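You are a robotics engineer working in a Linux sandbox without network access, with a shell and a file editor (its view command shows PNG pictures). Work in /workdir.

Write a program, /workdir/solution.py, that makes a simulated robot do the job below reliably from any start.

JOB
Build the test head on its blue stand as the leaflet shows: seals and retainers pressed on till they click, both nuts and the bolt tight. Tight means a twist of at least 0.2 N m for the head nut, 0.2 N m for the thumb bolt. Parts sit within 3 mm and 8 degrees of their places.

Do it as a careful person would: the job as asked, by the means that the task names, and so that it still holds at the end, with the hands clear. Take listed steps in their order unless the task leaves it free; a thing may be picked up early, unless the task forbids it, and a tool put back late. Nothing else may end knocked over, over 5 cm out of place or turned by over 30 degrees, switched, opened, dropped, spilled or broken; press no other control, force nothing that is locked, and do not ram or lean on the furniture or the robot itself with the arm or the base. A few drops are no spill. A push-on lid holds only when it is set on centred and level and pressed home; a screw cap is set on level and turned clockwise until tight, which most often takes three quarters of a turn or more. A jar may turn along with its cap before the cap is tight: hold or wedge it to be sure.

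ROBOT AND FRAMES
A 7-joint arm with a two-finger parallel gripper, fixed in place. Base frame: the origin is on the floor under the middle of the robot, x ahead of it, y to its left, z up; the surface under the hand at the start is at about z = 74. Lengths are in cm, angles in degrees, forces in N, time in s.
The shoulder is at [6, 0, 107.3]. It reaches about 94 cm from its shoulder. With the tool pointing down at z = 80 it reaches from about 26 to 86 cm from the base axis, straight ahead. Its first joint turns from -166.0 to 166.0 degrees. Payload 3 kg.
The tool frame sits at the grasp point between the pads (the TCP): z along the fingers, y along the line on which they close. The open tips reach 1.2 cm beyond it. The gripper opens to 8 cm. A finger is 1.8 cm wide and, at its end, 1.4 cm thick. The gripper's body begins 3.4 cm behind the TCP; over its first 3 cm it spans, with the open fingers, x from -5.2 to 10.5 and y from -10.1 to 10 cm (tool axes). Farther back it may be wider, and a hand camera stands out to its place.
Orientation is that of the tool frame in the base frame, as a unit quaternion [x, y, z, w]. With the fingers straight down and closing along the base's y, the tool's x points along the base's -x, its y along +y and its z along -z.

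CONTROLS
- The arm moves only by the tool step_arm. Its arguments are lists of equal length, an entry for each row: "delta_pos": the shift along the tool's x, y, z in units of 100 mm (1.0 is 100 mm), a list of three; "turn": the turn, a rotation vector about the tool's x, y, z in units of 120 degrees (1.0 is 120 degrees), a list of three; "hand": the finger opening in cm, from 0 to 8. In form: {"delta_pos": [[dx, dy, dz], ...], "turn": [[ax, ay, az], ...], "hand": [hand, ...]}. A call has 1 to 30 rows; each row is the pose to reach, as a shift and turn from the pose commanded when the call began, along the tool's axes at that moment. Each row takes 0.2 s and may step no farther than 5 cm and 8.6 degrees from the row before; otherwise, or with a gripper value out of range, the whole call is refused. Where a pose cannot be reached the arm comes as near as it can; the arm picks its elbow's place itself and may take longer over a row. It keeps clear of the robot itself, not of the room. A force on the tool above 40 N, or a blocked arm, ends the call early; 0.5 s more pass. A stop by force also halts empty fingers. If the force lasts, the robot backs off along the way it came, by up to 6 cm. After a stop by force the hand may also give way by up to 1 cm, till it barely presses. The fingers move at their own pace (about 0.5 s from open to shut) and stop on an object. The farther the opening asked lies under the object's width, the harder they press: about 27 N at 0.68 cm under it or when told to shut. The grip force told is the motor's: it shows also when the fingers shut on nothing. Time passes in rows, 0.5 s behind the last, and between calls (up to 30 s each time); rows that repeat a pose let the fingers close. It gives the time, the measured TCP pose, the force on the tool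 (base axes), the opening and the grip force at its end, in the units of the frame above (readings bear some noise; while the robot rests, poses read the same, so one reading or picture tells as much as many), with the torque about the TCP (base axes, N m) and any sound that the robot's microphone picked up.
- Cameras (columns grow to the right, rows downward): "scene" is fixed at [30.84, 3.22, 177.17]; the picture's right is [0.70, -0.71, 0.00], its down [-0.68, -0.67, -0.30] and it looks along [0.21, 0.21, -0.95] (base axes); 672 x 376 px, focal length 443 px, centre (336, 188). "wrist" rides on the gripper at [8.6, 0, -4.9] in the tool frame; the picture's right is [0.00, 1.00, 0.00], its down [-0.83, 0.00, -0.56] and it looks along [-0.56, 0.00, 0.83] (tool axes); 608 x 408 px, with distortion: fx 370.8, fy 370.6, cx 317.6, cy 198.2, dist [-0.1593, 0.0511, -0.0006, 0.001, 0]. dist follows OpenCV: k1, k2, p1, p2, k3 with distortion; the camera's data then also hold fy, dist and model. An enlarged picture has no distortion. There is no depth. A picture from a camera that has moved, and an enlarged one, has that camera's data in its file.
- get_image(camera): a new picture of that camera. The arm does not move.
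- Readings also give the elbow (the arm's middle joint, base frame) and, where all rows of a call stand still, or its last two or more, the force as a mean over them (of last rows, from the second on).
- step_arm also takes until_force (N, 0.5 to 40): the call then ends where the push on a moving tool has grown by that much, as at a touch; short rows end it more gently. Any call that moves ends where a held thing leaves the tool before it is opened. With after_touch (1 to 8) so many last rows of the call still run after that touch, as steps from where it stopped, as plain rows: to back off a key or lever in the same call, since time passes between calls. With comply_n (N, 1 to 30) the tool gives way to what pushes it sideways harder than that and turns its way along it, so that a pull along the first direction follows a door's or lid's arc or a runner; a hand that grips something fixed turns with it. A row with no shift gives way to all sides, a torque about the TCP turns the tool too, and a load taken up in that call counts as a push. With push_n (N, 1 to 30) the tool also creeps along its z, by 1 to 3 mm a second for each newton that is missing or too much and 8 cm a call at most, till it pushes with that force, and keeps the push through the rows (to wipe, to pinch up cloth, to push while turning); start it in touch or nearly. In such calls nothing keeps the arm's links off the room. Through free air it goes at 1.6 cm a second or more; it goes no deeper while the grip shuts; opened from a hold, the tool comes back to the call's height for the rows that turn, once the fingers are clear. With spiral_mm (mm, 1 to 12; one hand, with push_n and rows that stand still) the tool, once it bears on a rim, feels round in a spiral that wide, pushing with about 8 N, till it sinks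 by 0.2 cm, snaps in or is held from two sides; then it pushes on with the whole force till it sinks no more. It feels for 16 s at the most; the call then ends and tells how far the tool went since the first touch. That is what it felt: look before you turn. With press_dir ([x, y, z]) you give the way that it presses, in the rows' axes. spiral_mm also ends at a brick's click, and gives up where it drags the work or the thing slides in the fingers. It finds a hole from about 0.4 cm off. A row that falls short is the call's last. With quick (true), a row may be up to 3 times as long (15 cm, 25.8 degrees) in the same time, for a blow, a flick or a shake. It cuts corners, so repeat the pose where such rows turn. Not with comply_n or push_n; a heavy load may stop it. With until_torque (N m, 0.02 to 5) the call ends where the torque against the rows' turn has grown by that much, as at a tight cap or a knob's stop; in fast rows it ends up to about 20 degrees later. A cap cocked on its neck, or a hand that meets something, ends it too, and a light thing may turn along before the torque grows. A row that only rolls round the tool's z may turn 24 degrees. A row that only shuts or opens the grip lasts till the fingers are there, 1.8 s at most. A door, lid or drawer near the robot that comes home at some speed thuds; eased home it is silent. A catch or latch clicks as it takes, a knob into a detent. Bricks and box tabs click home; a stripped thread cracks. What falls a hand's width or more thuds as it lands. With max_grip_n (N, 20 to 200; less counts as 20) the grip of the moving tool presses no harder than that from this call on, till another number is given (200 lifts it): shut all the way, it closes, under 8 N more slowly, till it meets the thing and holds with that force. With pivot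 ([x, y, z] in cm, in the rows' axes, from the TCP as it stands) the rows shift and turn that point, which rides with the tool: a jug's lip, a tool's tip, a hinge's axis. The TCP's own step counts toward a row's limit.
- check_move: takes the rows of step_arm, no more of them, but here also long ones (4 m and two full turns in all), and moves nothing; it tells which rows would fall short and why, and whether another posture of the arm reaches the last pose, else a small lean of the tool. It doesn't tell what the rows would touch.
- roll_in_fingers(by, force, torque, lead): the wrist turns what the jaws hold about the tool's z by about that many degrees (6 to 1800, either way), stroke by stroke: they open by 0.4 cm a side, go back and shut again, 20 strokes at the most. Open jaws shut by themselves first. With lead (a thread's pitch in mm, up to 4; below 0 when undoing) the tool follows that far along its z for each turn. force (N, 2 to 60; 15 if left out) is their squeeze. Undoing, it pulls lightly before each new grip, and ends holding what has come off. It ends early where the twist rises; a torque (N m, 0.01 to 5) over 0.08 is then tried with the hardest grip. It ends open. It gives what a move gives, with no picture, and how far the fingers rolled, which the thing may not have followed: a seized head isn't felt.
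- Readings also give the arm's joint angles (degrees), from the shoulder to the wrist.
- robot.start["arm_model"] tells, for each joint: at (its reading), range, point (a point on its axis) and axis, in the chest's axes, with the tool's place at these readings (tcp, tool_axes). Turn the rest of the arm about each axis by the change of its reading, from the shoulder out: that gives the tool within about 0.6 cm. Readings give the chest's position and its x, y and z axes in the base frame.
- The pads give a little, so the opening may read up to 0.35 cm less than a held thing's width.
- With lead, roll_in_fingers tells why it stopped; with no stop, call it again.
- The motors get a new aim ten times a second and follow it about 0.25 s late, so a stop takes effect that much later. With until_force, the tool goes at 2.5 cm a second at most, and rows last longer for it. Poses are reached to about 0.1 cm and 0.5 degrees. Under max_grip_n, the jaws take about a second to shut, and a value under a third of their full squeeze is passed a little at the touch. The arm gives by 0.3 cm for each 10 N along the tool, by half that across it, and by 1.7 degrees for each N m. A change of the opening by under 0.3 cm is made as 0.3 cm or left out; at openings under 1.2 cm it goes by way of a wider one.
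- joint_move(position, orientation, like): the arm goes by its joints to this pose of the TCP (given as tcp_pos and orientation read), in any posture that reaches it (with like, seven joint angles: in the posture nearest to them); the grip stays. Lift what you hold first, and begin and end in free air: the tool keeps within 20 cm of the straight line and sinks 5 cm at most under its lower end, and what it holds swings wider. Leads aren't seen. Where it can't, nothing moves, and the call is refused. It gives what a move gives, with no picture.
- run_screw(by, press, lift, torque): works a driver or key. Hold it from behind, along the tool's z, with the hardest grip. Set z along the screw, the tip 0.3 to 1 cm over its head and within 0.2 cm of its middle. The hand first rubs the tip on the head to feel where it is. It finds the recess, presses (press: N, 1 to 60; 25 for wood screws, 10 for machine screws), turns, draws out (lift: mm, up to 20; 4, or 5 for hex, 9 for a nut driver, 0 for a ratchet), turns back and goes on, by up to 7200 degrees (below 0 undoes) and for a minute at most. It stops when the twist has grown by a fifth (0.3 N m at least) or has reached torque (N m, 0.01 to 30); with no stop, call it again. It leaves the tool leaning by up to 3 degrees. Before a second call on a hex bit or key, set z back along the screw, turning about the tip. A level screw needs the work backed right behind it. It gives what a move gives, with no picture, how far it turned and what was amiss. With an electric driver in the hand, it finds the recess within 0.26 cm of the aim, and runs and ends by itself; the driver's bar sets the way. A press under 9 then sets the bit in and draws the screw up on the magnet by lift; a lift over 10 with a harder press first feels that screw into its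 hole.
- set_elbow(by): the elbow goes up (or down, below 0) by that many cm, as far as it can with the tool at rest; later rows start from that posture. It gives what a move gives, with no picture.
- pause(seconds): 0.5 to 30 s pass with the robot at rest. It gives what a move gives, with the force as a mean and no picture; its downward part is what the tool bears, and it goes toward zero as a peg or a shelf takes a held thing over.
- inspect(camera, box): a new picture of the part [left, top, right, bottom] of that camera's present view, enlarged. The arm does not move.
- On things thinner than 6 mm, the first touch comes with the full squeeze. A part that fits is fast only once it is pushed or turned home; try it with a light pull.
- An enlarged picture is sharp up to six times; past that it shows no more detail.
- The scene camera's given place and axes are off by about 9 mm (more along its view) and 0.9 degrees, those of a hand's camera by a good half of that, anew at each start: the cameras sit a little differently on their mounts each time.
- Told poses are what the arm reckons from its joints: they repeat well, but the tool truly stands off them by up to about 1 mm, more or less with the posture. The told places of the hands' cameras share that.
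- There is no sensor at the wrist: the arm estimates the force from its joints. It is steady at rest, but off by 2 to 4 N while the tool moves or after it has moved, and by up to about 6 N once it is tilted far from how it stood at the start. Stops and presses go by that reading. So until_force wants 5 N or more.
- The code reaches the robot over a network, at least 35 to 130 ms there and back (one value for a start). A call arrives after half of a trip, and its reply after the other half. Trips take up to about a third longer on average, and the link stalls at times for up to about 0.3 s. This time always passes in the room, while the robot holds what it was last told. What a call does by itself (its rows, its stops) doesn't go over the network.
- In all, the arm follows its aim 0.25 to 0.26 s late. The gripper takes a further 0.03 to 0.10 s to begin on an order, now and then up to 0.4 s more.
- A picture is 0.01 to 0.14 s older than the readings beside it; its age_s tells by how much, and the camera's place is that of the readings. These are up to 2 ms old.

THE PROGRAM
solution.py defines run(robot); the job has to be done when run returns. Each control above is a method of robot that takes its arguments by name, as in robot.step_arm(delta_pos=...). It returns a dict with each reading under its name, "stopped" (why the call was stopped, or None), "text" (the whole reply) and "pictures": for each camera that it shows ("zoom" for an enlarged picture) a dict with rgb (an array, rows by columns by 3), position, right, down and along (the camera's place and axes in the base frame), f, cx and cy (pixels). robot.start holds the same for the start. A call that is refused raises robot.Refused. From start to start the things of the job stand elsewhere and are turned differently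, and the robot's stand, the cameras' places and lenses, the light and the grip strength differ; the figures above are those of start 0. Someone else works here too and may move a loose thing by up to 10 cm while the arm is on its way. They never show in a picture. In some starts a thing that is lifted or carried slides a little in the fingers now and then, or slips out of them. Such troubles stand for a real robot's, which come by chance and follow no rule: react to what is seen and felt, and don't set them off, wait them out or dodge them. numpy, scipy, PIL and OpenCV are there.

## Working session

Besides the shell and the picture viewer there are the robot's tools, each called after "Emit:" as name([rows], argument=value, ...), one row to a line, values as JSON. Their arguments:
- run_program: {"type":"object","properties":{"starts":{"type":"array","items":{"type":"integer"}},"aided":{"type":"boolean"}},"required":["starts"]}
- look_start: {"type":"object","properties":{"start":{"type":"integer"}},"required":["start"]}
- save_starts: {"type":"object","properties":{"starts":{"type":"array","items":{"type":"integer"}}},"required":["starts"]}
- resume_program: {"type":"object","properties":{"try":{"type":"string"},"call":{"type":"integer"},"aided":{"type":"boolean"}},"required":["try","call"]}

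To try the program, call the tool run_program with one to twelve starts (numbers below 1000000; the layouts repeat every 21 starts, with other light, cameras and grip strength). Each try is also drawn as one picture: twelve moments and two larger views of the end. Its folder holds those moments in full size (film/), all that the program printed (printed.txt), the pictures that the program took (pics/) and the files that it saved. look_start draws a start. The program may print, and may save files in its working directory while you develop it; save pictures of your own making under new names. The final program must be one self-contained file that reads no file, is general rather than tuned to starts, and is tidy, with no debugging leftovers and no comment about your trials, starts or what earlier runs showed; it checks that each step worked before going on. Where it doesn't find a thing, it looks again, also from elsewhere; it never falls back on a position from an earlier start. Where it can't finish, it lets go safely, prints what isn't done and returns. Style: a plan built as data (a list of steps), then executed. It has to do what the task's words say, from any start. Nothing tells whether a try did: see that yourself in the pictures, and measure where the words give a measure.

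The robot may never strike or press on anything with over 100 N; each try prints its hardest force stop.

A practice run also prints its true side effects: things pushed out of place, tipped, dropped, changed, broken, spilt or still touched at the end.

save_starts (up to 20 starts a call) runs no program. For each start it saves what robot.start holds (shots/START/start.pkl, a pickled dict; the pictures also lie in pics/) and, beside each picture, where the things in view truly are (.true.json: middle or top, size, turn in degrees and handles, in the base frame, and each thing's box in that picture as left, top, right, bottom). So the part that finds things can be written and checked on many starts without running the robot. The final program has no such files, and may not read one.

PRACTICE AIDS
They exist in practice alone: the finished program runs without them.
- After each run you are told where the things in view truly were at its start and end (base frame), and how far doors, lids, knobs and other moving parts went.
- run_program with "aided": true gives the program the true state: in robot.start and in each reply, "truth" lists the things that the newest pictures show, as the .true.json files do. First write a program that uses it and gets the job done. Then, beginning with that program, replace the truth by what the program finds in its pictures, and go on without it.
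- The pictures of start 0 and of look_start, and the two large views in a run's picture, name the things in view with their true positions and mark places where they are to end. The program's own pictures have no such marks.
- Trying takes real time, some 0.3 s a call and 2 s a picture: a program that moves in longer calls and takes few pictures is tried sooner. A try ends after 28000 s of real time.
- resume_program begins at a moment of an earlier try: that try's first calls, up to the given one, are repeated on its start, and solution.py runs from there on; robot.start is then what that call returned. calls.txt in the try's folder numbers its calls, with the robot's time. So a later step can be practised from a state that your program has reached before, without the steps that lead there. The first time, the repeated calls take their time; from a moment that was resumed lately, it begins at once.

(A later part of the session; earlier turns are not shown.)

```bash
cd /workdir; cat src/g_eye.py src/h_parts_finding.py
```

```text
# ---------------------------------------------------------------- the wrist camera

class Eye:
    """Takes pictures with the wrist camera and knows how that truly sits on its mount."""

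    def __init__(self, arm, scene):
        self.arm, self.scene = arm, scene
        self.lens = arm.robot.start['pictures']['wrist']
        self.correction = np.eye(4)

    def aim(self, target, yaw, tilt, distance, share=0.0):
        """The tool pose that shows the target from that far, share of a focal length over the middle."""
        camera = pose(target, upright(yaw, tilt) @ MOUNT[:3, :3]) @ pose(-unit(Z - Y * share) * distance)
        return camera @ inv(MOUNT)

    def box(self, points):
        """The part of the camera's own picture that holds these points."""
        lens, size = self.lens, np.array(self.lens['rgb'].shape[1::-1])
        if points is None:
            return [0, 0, *size.tolist()]
        seen = apply(inv(self.arm.tool @ MOUNT @ self.correction), points)
        flat = np.clip(seen[:, :2] / np.maximum(seen[:, 2:], 1), -1.2, 1.2)
        square = (flat ** 2).sum(1, keepdims=True)
        flat *= 1 + lens['dist'][0] * square + lens['dist'][1] * square ** 2
        pixels = np.clip(flat * lens['f'] + (lens['cx'], lens['cy']), 0, size)
        low, high = pixels.min(0), pixels.max(0)
        half = size / 2 * np.clip(((high - low + 6) / size).max(), 1 / 6, 1)
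        middle = np.clip((low + high) / 2, half, size - half)
        return np.r_[middle - half, middle + half].round().astype(int).tolist()

    def view(self, points=None):
        """A new picture, enlarged as far as these points allow."""
        picture = self.arm.robot.inspect(camera='wrist', box=self.box(points))['pictures']['zoom']
        told = pose(picture['position'], true_axes(np.c_[picture['right'], picture['down'], picture['along']]))
        tool = told @ inv(MOUNT)
        hand = fingers(self.arm.gap).at(tool)
        centre = np.array([picture['cx'], picture['cy']]) - 0.5
        return View(picture['rgb'], picture['f'], centre, told @ self.correction, tool, hand, hand)

    def place(self, view):
        """Gives an earlier picture the camera's pose as it is known now."""
        view.frame = view.tool @ MOUNT @ self.correction
        return view

    def calibrate(self, views, stand):
        """Finds the camera's pose on its mount, and the stand's, from pictures of the stand."""
        for reach in (0.5, 0.15, 0.08):
            sightings = []
            for view in map(self.place, views):
                start = view.seek(STAND, [stand.pose], 4 * reach, reach / 4)[0].pose
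                fit = view.fit(STAND, start, stiffness(1, 2), reach=reach)
                if fit.score > 0.35:
                    spread_ = inv(fit.weight + stiffness(5, 10)) + inv(stiffness(0.04, 0.06))
                    sightings.append((view.tool @ MOUNT, inv(view.frame) @ fit.pose, np.linalg.cholesky(inv(spread_)).T))
            if len(sightings) < 3:
                raise Trouble('the stand is not seen clearly enough')
            level = pose((*stand.pose[:2, 3], BENCH), spin(Z * heading(stand.pose[:3, 0])))

            def residuals(steps):
                camera, where = nudged(np.eye(4), steps[:6]), nudged(level, steps[6:])
                errors = [root @ offset(told @ camera @ seen, where) for told, seen, root in sightings]
                return np.r_[np.concatenate(errors), steps / (0.5, 0.5, 0.8, 0.01, 0.01, 0.01, 9, 9, 0.02, 5e-4, 5e-4, 1)]

            result = least_squares(residuals, np.zeros(12), loss='soft_l1', f_scale=2)
            self.correction, stand.pose = nudged(np.eye(4), result.x[:6]), nudged(level, result.x[6:])
        return result


# ---------------------------------------------------------------- telling parts in pictures

GREY = np.array([-0.06, -0.18])     # the hue of grey things, from that of the bench
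TINTS = {'red': (-15, 25), 'orange': (25, 60), 'brass': (60, 108), 'green': (115, 175)}
SEARCHES = (('orange', 2, [CARRIERS]), ('grey', 25, [HEADS]), ('red', 1.2, [SPRINGS]), ('green', 0.4, [SEALS]),
            ('brass', 0.9, [SEATS, NUTS]), ('grey', 0.35, [RETAINERS, CAPS, EXHAUST, INTAKE, BOLTS, SEATS]))


def around(points, margin):
    return (np.reshape(points, (-1, 1, 3)) + margin * np.r_[np.eye(3), -np.eye(3)]).reshape(-1, 3)


def outlines(mask, gap):
    """The outlines of a mask's patches, with gaps of so many pixels closed."""
    closed = cv2.morphologyEx(mask.astype(np.uint8), cv2.MORPH_CLOSE, disc(gap / 2))
    return cv2.findContours(closed, cv2.RETR_EXTERNAL, cv2.CHAIN_APPROX_NONE)[0]


def layers(scene, view, near):
    """What each pixel shows: a mask for each colour, for bench and for parts, and how light it is."""
    if 'layers' not in view.maps:
        size = view.pixel_size(near)
        hue, light = view.hues(0.04 / size), view.tone[..., 1]
        bench, board = (norm(hue - own, axis=2) < 0.08 for own in scene.hues)
        plain, width = (bench | board).astype(np.float32), (int(5 / size) | 1,) * 2
        usual = (cv2.blur(light * plain, width) + 1e-3 * np.median(light)) / (cv2.blur(plain, width) + 1e-3)
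        odd = (plain == 0) | (light > usual + 0.3) | (light < usual - 0.75)
        odd = cv2.morphologyEx(odd.astype(np.uint8), cv2.MORPH_OPEN, disc(0.1 / size))
        tint = hue - scene.hues[0] - GREY
        way, strong = np.degrees(np.arctan2(tint[..., 1], tint[..., 0])), norm(tint, axis=2) > 0.42
        found = {name: strong & (way > low) & (way <= high) for name, (low, high) in TINTS.items()}
        found['coloured'] = np.any(list(found.values()), axis=0)
        found['grey'] = (odd > 0) & ~grown(found['coloured'], 0.05 / size)
        gaps = 1 - cv2.morphologyEx(odd, cv2.MORPH_CLOSE, disc(0.12 / size))
        _, labels, facts, _ = cv2.connectedComponentsWithStats(gaps, connectivity=4)
        found['part'] = (gaps == 0) | (facts[:, cv2.CC_STAT_AREA] * size ** 2 < 4)[labels]
        view.maps['layers'] = dict(found, bench=bench & (odd == 0), light=light - usual)
    return view.maps['layers']


def looks(scene, view, kind, near):
    """The picture and the shape to fit; a spring's coils are painted over, which leaves a plain outline."""
    if kind is not SPRINGS:
        return view, kind.shape
    if 'painted' not in view.maps:
        springs = outlines(layers(scene, view, near)['red'], 1.1 / view.pixel_size(near))
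        view.maps['painted'] = replace(view, rgb=cv2.drawContours(view.rgb.copy(), springs, -1, (200, 0, 0), -1))
    view.maps['painted'].screen = view.screen
    return view.maps['painted'], SPRING_OUTLINE


def patches(view, mask, area):
    """The thickest point, over the bench, of each patch of at least this area (cm2); the thickest first."""
    found = []
    for outline in outlines(cv2.morphologyEx(mask.astype(np.uint8), cv2.MORPH_OPEN, np.ones((2, 2))), 3):
        if cv2.contourArea(outline) < 12:
            continue
        depth = cv2.distanceTransform(cv2.drawContours(np.zeros(mask.shape, np.uint8), [outline], -1, 1, -1),
                                      cv2.DIST_L2, 3)
        pixel = np.argwhere(depth > 0.85 * depth.max())[:, ::-1]
        pixel = pixel[norm(pixel - pixel.mean(0), axis=1).argmin()]
        point = view.on_level(pixel, BENCH + 1)
        size = view.pixel_size(point)
        if (depth > 0).sum() * size ** 2 > area and depth.max() * size > 0.27 and view.holds(pixel, 2 * depth.max()):
            found.append((depth.max(), point))
    return [point for _, point in sorted(found, key=lambda patch: -patch[0])]


def rests(kind, lean):
    """The turns in which a part of this kind may lie at this lean."""
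    count = 1 if kind.round and lean % 180 == 0 else int(np.clip(kind.size * 6, 12, 60))
    sides = (0,) if kind.round or not lean else (0, 180, 90, 270) if lean < 90 else (180,)
    return [spin(Z * yaw) @ spin(X * lean) @ spin(Z * side) for yaw in np.arange(count) * 360 / count for side in sides]


def settled(scene, view, kind, frame):
    """The poses, along the line of sight from this one, in which the part rests on what is under it."""
    skin = apply(frame, kind.shape.skin())
    skin = skin[np.argsort(skin[:, 2])[(np.linspace(0, 0.99, 250) ** 2 * len(skin)).astype(int)]]
    way = unit(skin.mean(0) - view.eye)
    moves = np.outer(np.arange(-1.0, 1.0, 0.02), way / -way[2])
    points = skin + moves[:, None]
    gaps = (points[..., 2] - scene.floor(points)).min(1)
    found = [shifted(frame, move) for move in moves[:-1][(gaps[:-1] >= 0) & (gaps[1:] < 0)]]
    for height in np.unique(scene.floor(skin)):
        drop = skin[:, 2].min() - height
        if abs(drop) < 1 and all(abs(frame[2, 3] - drop - other[2, 3]) > 0.15 for other in found):
            found.append(shifted(frame, way / -way[2] * drop))
    return found or [frame]


def likeness(scene, view, kind, fit):
    """How well a picture bears out a fit, by edges, by the patch that it fills and by colour; 0 to 1."""
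    at = fit.pose[:3, 3]
    seen, size = layers(scene, view, at), view.pixel_size(at)
    if view.maps.get('screened', (None,))[0] is not view.screen:
        view.maps['screened'] = view.screen, grown(view.silhouette(view.screen), 0.15 / size)
    whole, clear = view.silhouette(kind.shape.at(fit.pose)), ~view.maps['screened'][1]
    inside = whole & clear if (whole & clear).sum() > 0.3 * whole.sum() else whole
    if inside.sum() < 50:
        return 0.0
    beside = grown(whole, 0.45 / size) & ~whole & clear
    painted, shape = looks(scene, view, kind, at)
    explained = painted.explained(shape, fit.pose, grown(whole, 0.1 / size) & (inside | beside))
    light = np.median(seen['light'][inside])
    if kind.colour in TINTS:
        colour = min(1, 0.45 + 2.5 * seen[kind.colour][inside].mean() + 0.4 * (kind.colour == 'brass' and light > 0.2))
    else:
        colour = min(1, 1.35 - seen['coloured'][inside].mean())
        colour *= np.clip(0.7 - light if kind.colour == 'black' else 1.65 + light, 0.6, 1)
    alone = 1 - seen['part'][beside].sum() / (beside.sum() + 0.3 * whole.sum())
    return np.sqrt(fit.score * explained * alone) * seen['part'][inside].mean() ** 0.25 * colour


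def fit_resting(scene, view, kind, guesses, radius, tries=1):
    """The best fit of a part that rests near one of these poses."""
    grain = max(0.05, radius / 14, kind.size / 40 * (len(guesses) > 1))
    painted, shape = looks(scene, view, kind, guesses[0][:3, 3])
    best = Fit(guesses[0])
    for found in painted.seek(shape, guesses, radius, grain, level=True)[:tries]:
        level = abs(found.pose[2, 2]) > 0.9998
        hold = stiffness((1, 1, 0.03), (0.2, 0.2, 10)) if level else stiffness((1, 1, 0.3), 12)
        rough = painted.fit(shape, found.pose, hold, reach=max(2 * grain, 0.1 if level else 0.25))
        for start in settled(scene, view, kind, rough.pose):
            fit = painted.fit(shape, start, hold + stiffness((9, 9, 0.05), 90), reach=0.08)
            fit.score = likeness(scene, view, kind, fit) * (1 if level or kind.size > 4 else 0.93)
            best = fit if fit.score > best.score else best
    return best


def identify(scene, view, kind, point):
    """The best fit of a part of this kind, in any way it may lie, whose thickest place is seen at the point."""
    radius = 0.25 + 0.5 * min(kind.size, 6) if kind.core is None else 1.3
    pixel, best = view.project(point), Fit(pose(point))
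    for floor in np.unique(scene.floor(around(point, 0.9))):
        for lean in kind.leans:
            guesses = []
            for turn in rests(kind, lean):
                height = -((kind.shape.skin() - kind.thickest) @ turn[2]).min()
                guesses.append(pose(view.on_level(pixel, floor + height) - turn @ kind.thickest, turn))
            fit = fit_resting(scene, view, kind, guesses, radius, 1 + (len(guesses) > 1))
            best = fit if fit.score > best.score else best
    return best
```

```bash
cd /workdir; cat src/h_sight.py
```

```text
# ---------------------------------------------------------------- finding and measuring things

SURVEY = ((30, -6), (38, 14), (2, 12), (-30, 10), (-30, -8), (0, -8))       # in the stand's axes
FARTHER = ((16, 2), (-16, 2), (55, -5), (-50, 0), (55, 22), (-40, 25), (25, 28), (15, -18), (-15, -18))


def standing(at, yaw):
    return pose((at[0], at[1], BENCH), spin(Z * yaw))


def on_bench():
    """The hold of a thing that stands level: it may only slide and turn."""
    return stiffness((3, 3, 0.02), (0.1, 0.1, 10))


def find_blue(view, shape, areas, yaws):
    """The best fit of a blue fixture among the blue patches of a picture."""
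    best = Fit(np.eye(4))
    for level in (0.15, 0.4, 0.65):
        blue = (view.tone[..., 2] - view.tone[..., 0] > level).astype(np.uint8)
        for contour in cv2.findContours(blue, cv2.RETR_EXTERNAL, cv2.CHAIN_APPROX_SIMPLE)[0]:
            middle, sides, turn = cv2.minAreaRect(view.on_level(contour[:, 0], BENCH + 1)[:, :2].astype(np.float32))
            if areas[0] < sides[0] * sides[1] < areas[1] and norm(middle) < 110:
                guesses = [standing(middle, yaw) for yaw in yaws(middle, turn + 90 * (sides[0] < sides[1]))]
                for found in view.seek(shape, guesses, 4, 0.35, level=True)[:1]:
                    fit = view.fit(shape, found.pose, stiffness((3, 3, 0.5), (0.5, 0.5, 10)), reach=0.6)
                    middle_seen = view.holds(view.project(fit.pose[:3, 3]), 40)
                    best = fit if middle_seen and fit.score > best.score else best
    return best


class Sight:
    """Finds the fixtures and the parts, and keeps the scene up to date."""

    def __init__(self, arm, scene, mover):
        self.arm, self.scene, self.mover, self.eye = arm, scene, mover, Eye(arm, scene)
        self.blanks = []        # places that looked like a part from afar, but not from near
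        self.hint = None        # where a part went missing

    # viewpoints

    def look_from(self, camera, yaw, tilt):
        self.mover.go(pose(camera, upright(yaw, tilt) @ MOUNT[:3, :3]) @ inv(MOUNT))
        return self.eye.view()

    def look_down(self, point, distance=38, turn=0):
        """A whole picture from above the point, or as nearly above it as the arm reaches; or None."""
        obstacles = Obstacles(self.scene)
        tools = [self.eye.aim(point, heading(point) + turn, tilt, distance, 0.12) for tilt in range(26, -30, -9)]
        for tool, room in zip(tools, self.arm.chain.solve(tools)[1]):
            if room > 3 and obstacles.clearance(BODY + fingers(OPEN), tool) > 2:
                self.mover.go(tool, opening=OPEN)
                return self.eye.view()
        return None

    def face(self, part, distance, tried=()):
        """Brings the camera to where it sees a part slantwise and unhidden, from a side not tried yet."""
        arm, middle = self.arm, part.middle
        ways = [(heading(middle) + turn, tilt) for turn in range(-180, 180, 30) for tilt in (0, 14, -14)]
        tools = [self.eye.aim(middle, yaw, tilt, distance, 0.12) for yaw, tilt in ways]
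        joints, room = arm.chain.solve(tools)
        obstacles, points = Obstacles(self.scene), part.skin[::len(part.skin) // 30 + 1]
        ranked = []
        for i in np.flatnonzero(room > 3):
            eye = (tools[i] @ MOUNT)[:3, 3]
            hidden = self.scene.screen(eye, middle, part.kind.size / 2, part).hides(points, eye, 0.3).mean()
            again = sum(angle(eye - middle, other - middle) < 35 for other in tried)
            ranked.append((4 * hidden + 3 * again + abs(ways[i][1]) / 30 + abs(joints[i, 6]) / 200
                           + abs(joints[i, 6] - arm.joints[6]) / 400, i))
        for _, i in sorted(ranked):
            if obstacles.clearance(BODY + fingers(OPEN), tools[i]) > 1.5:
                self.mover.go(tools[i], opening=OPEN)
                return (tools[i] @ MOUNT)[:3, 3]
        raise Trouble(f'the {part.kind.name} can not be looked at')

    def close_view(self, points, margin, *skipped):
        """An enlarged picture of what lies within margin of the points; the skipped things hide nothing."""
        middle = (points.min(0) + points.max(0)) / 2
        view = self.eye.view(around(points, margin)).coarse(middle)
        radius = norm(points - middle, axis=1).max() + margin
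        view.screen = view.hand + self.scene.screen(view.eye, middle, radius, *skipped)
        return view

    # the fixtures

    def find_stand(self):
        def facing_robot(middle, yaw):
            return [yaw + 180 * (abs(wrap(yaw + 90 - heading(middle))) > 90) + more for more in range(-9, 10, 3)]

        first = heading(self.arm.tool[:3, 3])
        for more in (0, -35, 35, -70, 70, -105, 105, -140, 140):
            yaw = np.clip(wrap(first + more), -150, 150)
            view = self.look_from(spin(Z * yaw) @ (50, 0, BENCH + 52), yaw, 18)
            fit = find_blue(view, STAND, (150, 380), facing_robot)
            if fit.score > 0.55:
                return self.scene.add(STANDS, standing(fit.pose[:3, 3], heading(fit.pose[:3, 0])), loose=False)
        raise Trouble('the stand is not to be seen')

    def find_leaflet(self, view):
        guesses = [self.scene.stand.pose @ pose(Y * 22, spin(Z * yaw)) for yaw in np.arange(-24, 25, 1.5)]
        rough = [found for x in (-10, 0, 10) for found in
                 view.seek(LEAFLET, [shifted(guess, guess[:3, 0] * x) for guess in guesses], 9, 0.6, level=True)[:2]]
        fits = [view.fit(LEAFLET, view.seek(LEAFLET, [found.pose], 3, 0.3, level=True)[0].pose, on_bench(), reach=1)
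                for found in rough]
        return max(fits, key=lambda fit: fit.score).pose

    def find_board(self):
        def any_side(_, yaw):
            return [yaw + side + more for side in (0, 90, 180, 270) for more in (-3, 0, 3)]

        scene = self.scene
        for place in ((28, 0, 0), (-28, 0, 0), (45, 5, 0), (0, 0, 0), (35, 18, 0), (-45, 5, 0)):
            view = self.look_down(apply(scene.stand.pose, place), 44)
            if view:
                fit = find_blue(view, BOARD, (400, 900), any_side)
                fit = view.fit(BOARD, standing(fit.pose[:3, 3], heading(fit.pose[:3, 0])), on_bench(), reach=0.6)
                trace('board', '%.2f' % fit.score, fit.pose[:3, 3], heading(fit.pose[:3, 0]))
                if fit.score > 0.45:
                    scene.remove(scene.board)
                    scene.board = scene.add(BOARDS, standing(fit.pose[:3, 3], heading(fit.pose[:3, 0])), loose=False)
                    scene.hues[1:] = [np.median(view.hues(1)[view.silhouette(scene.board.shape)], 0)]
                    return
        raise Trouble('the kitting board is not to be seen')

    def set_up(self):
        """Finds the stand, the leaflet and the board, and how the camera sits."""
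        scene, eye = self.scene, self.eye
        scene.things = []
        stand = scene.stand = self.find_stand()
        yaw = heading(stand.pose[:3, 1])
        wide = self.look_from(apply(stand.pose, (0, -6, 52)), yaw, 0)
        scene.leaflet = scene.add(LEAFLETS, self.find_leaflet(wide), loose=False)
        views = []
        for turn, tilt, distance in ((0, 22, 27), (-85, 0, 27), (0, -8, 30), (85, 0, 27), (160, 0, 27), (90, 25, 26)):
            self.mover.go(eye.aim(apply(stand.pose, Z * 3), yaw + turn, tilt, distance, 0.1))
            views.append(eye.view(stand.skin))
        eye.calibrate(views, stand)
        scene.leaflet.pose = self.find_leaflet(eye.place(wide))
        hues = wide.hues(1)
        near = (norm(wide.ground(BENCH) - stand.pose[:3, 3], axis=2) < 20) & (hues.sum(2) > -0.1)
        scene.hues = [np.median(hues[near], 0)]
        self.find_board()

    # loose parts

    def tell(self, point, kinds):
        """What part, of one of these kinds, is seen at the point; or None."""
        found, views = [], {}
        for kind in kinds:
            margin = 2.6 if kind.size < 4 else 10.5
            if margin not in views:
                views[margin] = self.close_view(point[None], margin)
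            fit = identify(self.scene, views[margin], kind, point)
            found.append(Thing(kind, fit.pose, score=fit.score))
            if fit.score > 0.7:
                break
        trace('   tell', point[:2], *['%s %.2f/%.0f' % (p.kind.name.split()[-1], p.score, p.lean) for p in found])
        best = max(found, key=lambda part: part.score + 0.1 * (part.kind.size > 4))
        return best if best.score > best.kind.least else None

    def scan(self, view):
        """Drops the parts that a whole picture shows to be gone, and adds those that are new."""
        scene, middle = self.scene, view.on_level(view.centre, BENCH)
        seen, edge = layers(scene, view, middle), 0.35 / view.pixel_size(middle)
        masks = {thing: view.silhouette(BOARD_PEGS.at(thing.pose) if thing is scene.board else thing.shape)
                 for thing in scene.things}
        hand = view.silhouette(view.hand)
        for part in scene.loose():
            own = masks[part] & ~np.any([mask for thing, mask in masks.items() if thing is not part] + [hand], axis=0)
            if (view.holds(view.project(part.skin)).all() and own.sum() > 0.7 * masks[part].sum()
                    and seen['part'][own].mean() < 0.15):
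                self.miss(part)
        bench = [outline for outline in outlines(cv2.erode(seen['bench'].astype(np.uint8), disc(2)), 1)
                 if cv2.contourArea(outline) > 1500]
        if not bench:
            return
        ground = view.ground(BENCH)
        inside = cv2.fillConvexPoly(np.zeros(hand.shape, np.uint8), cv2.convexHull(np.concatenate(bench)), 1) > 0
        inside &= (norm(ground[..., :2], axis=2) < 105) & (norm(ground - view.eye, axis=2) < 70)
        inside &= ~grown(hand, 3 * edge) & ~grown(masks[scene.leaflet], 2.5 * edge)
        scene.bare[scene.cells(ground[inside & ~grown(~seen['bench'], edge)])] = True
        for colour, area, kinds in SEARCHES:
            unknown = inside & seen[colour]
            for thing in scene.things:
                if colour == 'grey' or not thing.kind.decks or thing is scene.board:
                    unknown &= ~grown(masks[thing], edge)
            for point in patches(view, unknown, area)[:8]:
                point, pixel = scene.meeting(view.eye, point), view.project(point).round().astype(int)
                if not unknown[pixel[1], pixel[0]] and any(masks[p][pixel[1], pixel[0]] for p in scene.loose()):
                    continue
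                if any(tried is kinds and norm(point - blank) < 1 for blank, tried in self.blanks):
                    continue
                part = self.tell(point, kinds)
                if part and self.admit(part):
                    masks[part] = view.silhouette(part.shape)
                    unknown &= ~grown(masks[part], edge)
                else:
                    self.blanks.append((point, kinds))

    def admit(self, part):
        """Takes a newly seen part into the scene, in the stead of what was thought to be there."""
        scene = self.scene
        if any(thing.kind is part.kind and norm(thing.middle - part.middle) < 1.5 for thing in scene.assembly()):
            return False
        for other in scene.loose():
            same = other.kind is part.kind and norm(other.middle - part.middle) < 0.6 * part.kind.size
            if same or norm(other.middle - part.middle) < 1:
                scene.remove(other)
        scene.things.append(part)
        return True

    def miss(self, part):
        trace('missed', part.kind.name, part.middle)
        self.scene.remove(part)
        self.hint = part.middle

    def survey(self):
        for x, y in SURVEY:
            view = self.look_down(apply(self.scene.stand.pose, (x, y, 0)))
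            if view:
                self.scan(view)

    def search(self, kind):
        """Looks about, wider and wider and from several sides, till a loose part of this kind is known."""
        scene = self.scene
        places = [apply(scene.stand.pose, (x, y, 0)) for x, y in SURVEY + FARTHER]
        views = [(place, 38, 0) for place in places] + [(place, 30, turn) for turn in (80, -80) for place in places[:8]]
        if self.hint is not None:
            hint = np.r_[self.hint[:2], BENCH]
            views[:len(SURVEY)] = sorted(views[:len(SURVEY)], key=lambda view: norm(view[0] - hint))
            views = [(hint, 36, 0), (hint, 30, 100), (hint, 30, -100)] + views
        self.blanks = []
        for count, (place, distance, turn) in enumerate(views):
            if scene.loose(kind):
                return
            if count % 6 == 5:
                self.blanks = []
            view = self.look_down(place, distance, turn)
            if view:
                self.scan(view)
        if not scene.loose(kind):
            raise Trouble(f'no {kind.name} is to be seen')

    def measure(self, part):
        """Looks at a resting part from where the hand is and puts its pose right; tells whether it is there."""
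        scene, kind = self.scene, part.kind
        view = self.close_view(part.skin, 1.2, part)
        fit = fit_resting(scene, view, kind, [part.pose], 0.9)
        if fit.score < 0.4 or kind.size < 4:
            other = identify(scene, view, kind, apply(part.pose, kind.thickest))
            fit = other if other.score > fit.score + 0.02 else fit
        trace('measure', kind.name, '%.2f' % fit.score, fit.pose[:3, 3] - part.pose[:3, 3], 'lean %.0f' % angle(fit.pose[:3, 2], Z), check(kind, fit.pose))
        if fit.score < kind.least - 0.08:
            return False
        part.pose, part.score = fit.pose, fit.score
        return True

    def examine(self, part):
        """Looks at a loose part and at what is round it; tells whether it is still there."""
        self.face(part, 27)
        if not self.measure(part):
            self.miss(part)
        self.scan(self.eye.view())
        return part in self.scene.things

    # parts in the fingers and on the stand

    def drift(self, view, near, *skipped):
        """The small move that takes the assembly from its known place to where this picture shows it."""
        things = [thing for thing in self.scene.assembly() if thing.kind is not SPRINGS and thing not in skipped]
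        shape = sum((thing.shape for thing in things), Shape()).at(pose(-near))
        hiding = self.scene.screen(view.eye, near, 8, *things)
        fit = replace(view, screen=view.screen + hiding).fit(shape, pose(near), stiffness((0.1, 0.1, 0.05), 0.08))
        trace('   drift %.2f' % fit.score, fit.pose[:3, 3] - near)
        return fit.pose @ pose(-near)

    def measure_held(self, part, view):
        """Puts right how the part sits in the fingers; its pose is in tool axes."""
        expected = view.tool @ part.pose
        view, shape = looks(self.scene, view, part.kind, expected[:3, 3])
        shape, axes = shape.at(inv(part.pose)), view.tool[:3, :3]
        hold = stiffness((0.15, 0.06, 0.15), (0.8, 3, 1), axes)
        guesses = [view.tool @ pose(rot=spin(Y * turn)) for turn in (0, -3, 3, -6, 6, -10, 10, -15, 15)]
        starts = [view.tool] + [found.pose for found in view.seek(shape, guesses, 0.8, 0.04)[:2]]
        fits = [view.fit(shape, start, hold, view.tool, reach=0.1) for start in starts]
        fit = max(fits, key=lambda fit: fit.score + 0.03 * (fit is fits[0]))
        step = offset(inv(view.tool) @ fit.pose, np.eye(4))
        part.pose = inv(view.tool) @ fit.pose @ part.pose
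        trace('   held', part.kind.name, *['%.2f' % f.score for f in fits], step[:3], np.degrees(step[3:]), check(part.kind, view.tool @ part.pose))
        return fit.score

    def on_axis(self, kind, target, heights, *skipped):
        """The best fit of a part that sits over its place on the stand, at about one of these heights."""
        skin = apply(target, kind.shape.skin())
        view = self.close_view(np.r_[skin + Z * min(heights), skin + Z * max(heights)], 1.5, *skipped)
        screen, view.screen = view.screen, view.hand + kind.shape.at(target)
        drift = self.drift(view, target[:3, 3], *skipped)
        view.screen, target = screen, drift @ target
        painted, shape = looks(self.scene, view, kind, target[:3, 3])
        guesses = [target @ pose(Z * height) for height in heights]
        best = Fit(target)
        for start in guesses[:1] + [found.pose for found in painted.seek(shape, guesses, 0.3, 0.04)[:2]]:
            prior = pose((*target[:2, 3], start[2, 3]), target[:3, :3])
            fit = painted.fit(shape, start, stiffness((0.05, 0.05, 0.4), (2, 2, 1)), prior, reach=0.15)
            fit.edges = fit.score
            fit.score = likeness(self.scene, view, kind, fit)
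            best = fit if fit.score > best.score else best
        trace('   on axis', kind.name, '%.2f %.2f' % (best.score, getattr(best, 'edges', 0)), apply(inv(target), best.pose[:3, 3]), 'lean %.1f' % angle(best.pose[:3, 2], Z), check(kind, best.pose))
        return replace(best, pose=inv(drift) @ best.pose)
```

```bash
cd /workdir; cat src/i_grasps.py src/k_plan.py
```

```text
# ---------------------------------------------------------------- choosing grasps

TILTS = np.arange(-60, 61, 6)
HOVER = pose(-Z * 5)        # where the hand waits before a grasp, in the axes of the grasp


@dataclass(eq=False)
class Grasp:
    tool: np.ndarray
    grip: Grip
    opening: float
    tilt: float = None      # the tilt with which the part is set down again; None if it is to be built in


def corners(shape):
    points = np.concatenate(shape.pieces())
    return points[ConvexHull(points).vertices]


def lowest_points(gap):
    """The corners of the hand that may come near the floor, and how far each should keep from it."""
    body = corners(BODY)
    tips = np.concatenate(fingers(gap).pieces())
    tips, body = tips[tips[:, 2] > -1], body[body[:, 2] > -12]
    return np.r_[tips, body], np.r_[np.full(len(tips), 0.07), np.full(len(body), 0.3)]


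def raised(scene, tools, gap):
    """The tool poses, lifted where the hand would touch the floor."""
    points, margins = lowest_points(gap)
    points = np.einsum('nij,kj->nki', tools[:, :3, :3], points) + tools[:, None, :3, 3]
    tools[:, 2, 3] += np.maximum(0, (scene.floor(points) + margins - points[..., 2]).max(1))
    return tools


def pinches(scene, part, grip):
    """Tool poses that take a resting part by this grip with the fingers level, and a cost for each."""
    a, b = apply(part.pose, [grip.a, grip.b])
    if grip.across is not None:
        across = part.pose[:3, :3] @ grip.across
        yaws = heading(across) + np.array([90, 270]) if abs(across[2]) < 0.2 else []
    else:
        yaws = np.arange(0, 360, 15) if abs(part.pose[2, 2]) > 0.985 else heading(part.pose[:3, 2]) + np.array([0, 180])
    line, length = spread(a, b, norm(b - a) / 14 + 1e-9), max(norm(b - a), 0.5)
    places = [(point, side, depth) for point in spread(a, b, 1.1)
              for side in (0, -0.35, 0.35, -0.7, 0.7) for depth in (0.2, 0.55, 0.9)]
    points, sides, depths = (np.array(column) for column in zip(*places))
    tools, costs = [np.zeros((0, 4, 4))], [np.zeros(0)]
    for yaw in yaws:
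        for tilt in TILTS:
            rot, way = upright(yaw, tilt), spin(Z * yaw)[:, 0]
            some = np.tile(pose(rot=rot), (len(places), 1, 1))
            low = min(rot[2] @ (x, 0, TIP) for x in (-0.9, 0.9))
            some[:, :3, 3] = points + np.outer(sides - 0.7 * rot[:, 2] @ way, way) - np.outer(low + depths, Z)
            some = raised(scene, some, grip.width + 0.8)
            x, _, z = np.moveaxis((line - some[:, None, :3, 3]) @ rot, -1, 0)
            depth = np.minimum(np.minimum(0.9 - abs(x), TIP - z), z + 0.5)
            covered = np.clip(depth / 0.2, 0, 1).mean(1) * length / min(length, 1.4)
            cost = (3 * np.maximum(0, 1 - covered) + 0.4 * abs(sides) + 0.8 * np.maximum(0, 0.6 - depth.max(1))
                    + 0.05 * norm(points - part.middle, axis=1) + (tilt / 70) ** 2)
            keep = [i for i in np.argsort(cost)[:12] if covered[i] > 0.25]
            tools.append(some[keep])
            costs.append(cost[keep])
    return np.concatenate(tools), np.concatenate(costs)


def skewed(tools, by):
    """The tool poses with the hand leant toward the robot, out of the plane of the pads."""
    pads = tools[:, :3, 3] + 0.7 * tools[:, :3, 2]
    outward = tools[:, :3, 1] * np.sign((tools[:, :2, 1] * pads[:, :2]).sum(1))[:, None]
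    turns = Rotation.from_rotvec(np.cross(outward, Z) * by, degrees=True).as_matrix()
    tools = tools.copy()
    tools[:, :3, :3] = turns @ tools[:, :3, :3]
    tools[:, :3, 3] = pads - 0.7 * tools[:, :3, 2]
    return tools


def squared(held, grip):
    """A part's pose in tool axes once the pads have pressed it square and centred."""
    line = apply(held, spread(grip.a, grip.b, 0.2))
    at = line[norm(line - Z * 0.5, axis=1).argmin()]
    if grip.across is None:
        turn = swing(held[:3, 2], held[:3, 2] * (1, 0, 1))
    else:
        across = held[:3, :3] @ grip.across
        turn = swing(across, Y * np.sign(across[1]))
    return pose(at * (1, 0, 1), turn) @ pose(-at) @ held


def releases(part, tools, gap):
    """For each grasp, the best tilt at which to set the part down again, and the cost of how it then lies."""
    kind, held = part.kind, inv(tools) @ part.pose
    rises = np.array([upright(0, tilt)[2] for tilt in TILTS])
    points, margins = lowest_points(gap)
    ups = np.einsum('tj,njk->ntk', rises, held[:, :3, :3])
    lowest = held[:, :3, 3] @ rises.T + (ups @ corners(kind.shape).T).min(-1)
    drop = np.maximum(0, lowest - (rises @ points.T - margins).min(1))
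    lean = np.degrees(np.arccos(np.clip(abs(ups[..., 2]) if kind is SPRINGS else ups[..., 2], -1, 1)))
    lying = 7 + np.where(lean > 88, (lean - 88) / 7, (88 - lean) * kind.size / 60)
    costs = np.minimum(lying, 15 + (180 - lean) / 8)
    costs = np.where(lean < kind.steady, 1.5 * lean / max(kind.steady, 1), costs)
    costs += drop * (1.5 + kind.size / 3) + 20 * (drop > 1.2) + (TILTS / 80) ** 2
    return TILTS[costs.argmin(1)], costs.min(1)


class Planner:
    """Chooses among tool poses, by reach and by clearance."""

    def __init__(self, arm, scene):
        self.arm, self.scene = arm, scene

    def strain(self, tools):
        """The cost of the arm's posture at each pose; infinite where it is out of reach."""
        joints, room = self.arm.chain.solve(tools)
        cost = abs(joints[:, 6]) / 200 + abs(joints[:, 6] - self.arm.joints[6]) / 300 + np.maximum(0, 15 - room) / 15
        return np.where(room >= 1, cost, np.inf)

    def best(self, tools, costs, hands, obstacles, way):
        """The best tool pose, with room for one of the hands on the way (tool axes) to it: (cost, index, hand)."""
        tools, best = np.asarray(tools), (np.inf, None, None)
        costs = np.broadcast_to(costs, len(tools))
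        order = np.argsort(costs)
        for batch in np.array_split(order, len(order) // 150 + 1):
            if not len(batch) or costs[batch[0]] > best[0]:
                break
            totals = costs[batch] + self.strain(tools[batch]) + 0.2 * self.strain(tools[batch] @ way)
            for total, i in sorted(zip(totals, batch)):
                for k, hand in enumerate(hands):
                    if total + 0.5 * k < best[0]:
                        free = obstacles.along(hand, [tools[i], tools[i] @ way], 0.05)
                        if free >= 0.05:
                            best = min(best, (total + 0.5 * k + 4 * max(0, 0.45 - free), i, k))
        return best

    def grasp(self, grip, tools, costs, *skipped):
        openings = (grip.width + 1.0, grip.width + 0.5)
        hands = [BODY + fingers(gap) for gap in openings]
        cost, i, k = self.best(tools, costs, hands, Obstacles(self.scene, *skipped), HOVER)
        return (cost, i, None) if i is None else (cost, i, Grasp(tools[i], grip, openings[k]))

    def building_grasp(self, part, *skipped):
        """A grasp with which the part can be built in; or None."""
        kind, grip = part.kind, part.kind.grips[0]
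        if part.lean < 10:
            at = apply(part.pose, Z * (kind.tips + TIP))
            yaws = np.arange(0, 360, 10) if kind.round else heading(part.pose[:3, 0]) + np.array([0, 180])
            sides = (0, -0.25, 0.25, -0.5, 0.5) if kind.round else (0.0,)
            tools = np.array([pose(at, upright(yaw)) @ pose(X * side) for side in sides for yaw in yaws])
            tools, costs = raised(self.scene, tools, grip.width + 1), np.repeat(np.abs(sides) * 2, len(yaws))
            costs += 6 * np.maximum(0, tools[:, 2, 3] - at[2] - 0.1)
            keep = tools[:, 2, 3] < at[2] + 0.35
        elif kind.slant:
            tools, costs = pinches(self.scene, part, grip)
            slants = np.degrees(np.arccos(np.clip(-tools[:, :3, 2] @ part.pose[:3, 2], -1, 1)))
            costs, keep = costs + slants / 25, slants < kind.slant
        else:
            return None
        return self.grasp(grip, tools[keep], costs[keep], *skipped)[2]

    def moving_grasp(self, part, *skipped):
        """The grasp that best serves to stand the part up, or else to bring it to a better place; or None."""
        best = (25, None)
        for rank, grip in enumerate(part.kind.grips):
            tools, costs = pinches(self.scene, part, grip)
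            if not len(tools):
                continue
            tilts, outcomes = releases(part, tools, grip.width + 1)
            for skew in (0, 7, 14) if norm(part.middle[:2]) > 78 else (0,):
                leaning = skewed(tools, skew)
                clear = raised(self.scene, leaning.copy(), grip.width + 0.8)
                lifts = clear[:, 2, 3] - leaning[:, 2, 3]
                totals = costs + outcomes + 0.5 * rank + skew / 4 + 6 * lifts
                keep = (totals < best[0]) & (lifts < 0.45)
                cost, i, grasp = self.grasp(grip, clear[keep], totals[keep], *skipped)
                if cost < best[0]:
                    best = cost, replace(grasp, tilt=tilts[keep][i])
        return best[1]

    def blocker(self, part):
        """A loose thing that can be moved and whose going lets the hand at the part; or None."""
        near = [other for other in self.scene.loose() if other is not part and norm(other.middle - part.middle) < 19]
        near.sort(key=lambda other: norm(other.middle - part.middle) - other.kind.size / 2)
        for count in range(1, min(len(near), 5) + 1):
            if self.moving_grasp(part, *near[:count]) and self.moving_grasp(near[count - 1]):
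                return near[count - 1]
        return None

    def setting_down(self, held, tilt, gap):
        """The tool pose at which the held part comes down on a free place of the bench."""
        points, margins = lowest_points(gap)
        tools, costs = [], []
        for spot, cost in self.scene.spots(self.arm.tool[:3, 3], held.kind.size / 2):
            for yaw in heading(spot) + np.arange(0, 360, 30):
                tool = pose(rot=upright(yaw, tilt))
                frame = tool @ held.pose
                low = min(apply(frame, corners(held.kind.shape))[:, 2].min(), (points @ tool[2, :3] - margins).min())
                tools.append(shifted(tool, spot - (*apply(frame, held.kind.middle)[:2], low)))
                costs.append(cost + (frame[:2, 2] @ unit(spot[:2]) + norm(frame[:2, 2])) * (held.kind is not SPRINGS))
        hand = Shape(*BODY.solids, *fingers(gap).solids)
        i = self.best(tools, costs, [hand], Obstacles(self.scene, floor=False), HOVER)[1] if tools else None
        if i is None:
            raise Trouble(f'there is no free place for the {held.kind.name}')
        return tools[i]


# ---------------------------------------------------------------- the plan

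STROKE = 19                 # how far the fingers roll either way when they turn a nut
ATTEMPTS = 7
SIDES = ('intake', 'exhaust')

VALVE_PLACES = [Place(kind.name, kind, STANDS, at + Z * (PLATE - POCKET), 0.4) for kind, at in zip((INTAKE, EXHAUST), STEMS)]
HEAD_PLACE = Place('cylinder head', HEADS, STANDS, Z * PLATE, 8.9, short=1.35)
NUT_PLACES = [Place(f'{side} nut', NUTS, STANDS, at + Z * (PLATE + 2), 1.9, 0.75, 0.75) for side, at in zip(SIDES, STUDS)]
CARRIER_PLACE = Place('rocker carrier', CARRIERS, HEADS, POST + Z * 3.6, 1.6)
BOLT_PLACE = Place('thumb bolt', BOLTS, HEADS, POST + Z * 2.85, 8.3, 0.65, 0.65)


def on_stems(kind, height, *more):
    return [Place(f'{side} {kind.name}', kind, HEADS, at + Z * height, *more) for side, at in zip(SIDES, STEMS)]


PLAN = [
    (Job.prepare, None),
    *[(Job.put, place) for place in VALVE_PLACES],
    (Job.put, HEAD_PLACE),
    *[(action, place) for place in NUT_PLACES for action in (Job.put, Job.tighten)],
    (Job.align, HEAD_PLACE),
    *[(Job.put, place) for place in on_stems(SEATS, 3.6, 5.2, 0.7)],
    *[(action, place) for place in on_stems(SEALS, 4.35, 4.45, 0.1, 0.1) for action in (Job.put, Job.press)],
    *[(Job.put, place) for place in on_stems(SPRINGS, 3.955, 4.85)],
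    *[(action, place) for place in on_stems(RETAINERS, 6.87, 1.95, 0.12, 0.12) for action in (Job.put, Job.press)],
    *[(Job.put, place) for place in on_stems(CAPS, 8.1, 0.7)],
    (Job.put, CARRIER_PLACE),
    (Job.put, BOLT_PLACE),
    (Job.tighten, BOLT_PLACE),
    (Job.withdraw, None),
]


def describe(step):
    action, place = step
    return f'{action.__name__} {place.name}' if place else action.__name__


def execute(job):
    left, attempts = PLAN[len(job.done):], 0
    while left and attempts < ATTEMPTS:
        action, place = left[0]
        LOG['tag'] = describe(left[0]).replace(' ', '_'); trace('=====', describe(left[0]), attempts)
        try:
            action(job, place)
            job.done.append(describe(left[0])); checkpoint(job)
            left, attempts = left[1:], 0
        except (Trouble, job.arm.robot.Refused) as trouble:
            print(f'{describe(left[0])}: {trouble}'); trace('TROUBLE', trouble)
            attempts += 1
            job.recover()
    print('not done: ' + ', '.join(map(describe, left)) if left else 'done')


def run(robot):
    execute(Job(robot))
```

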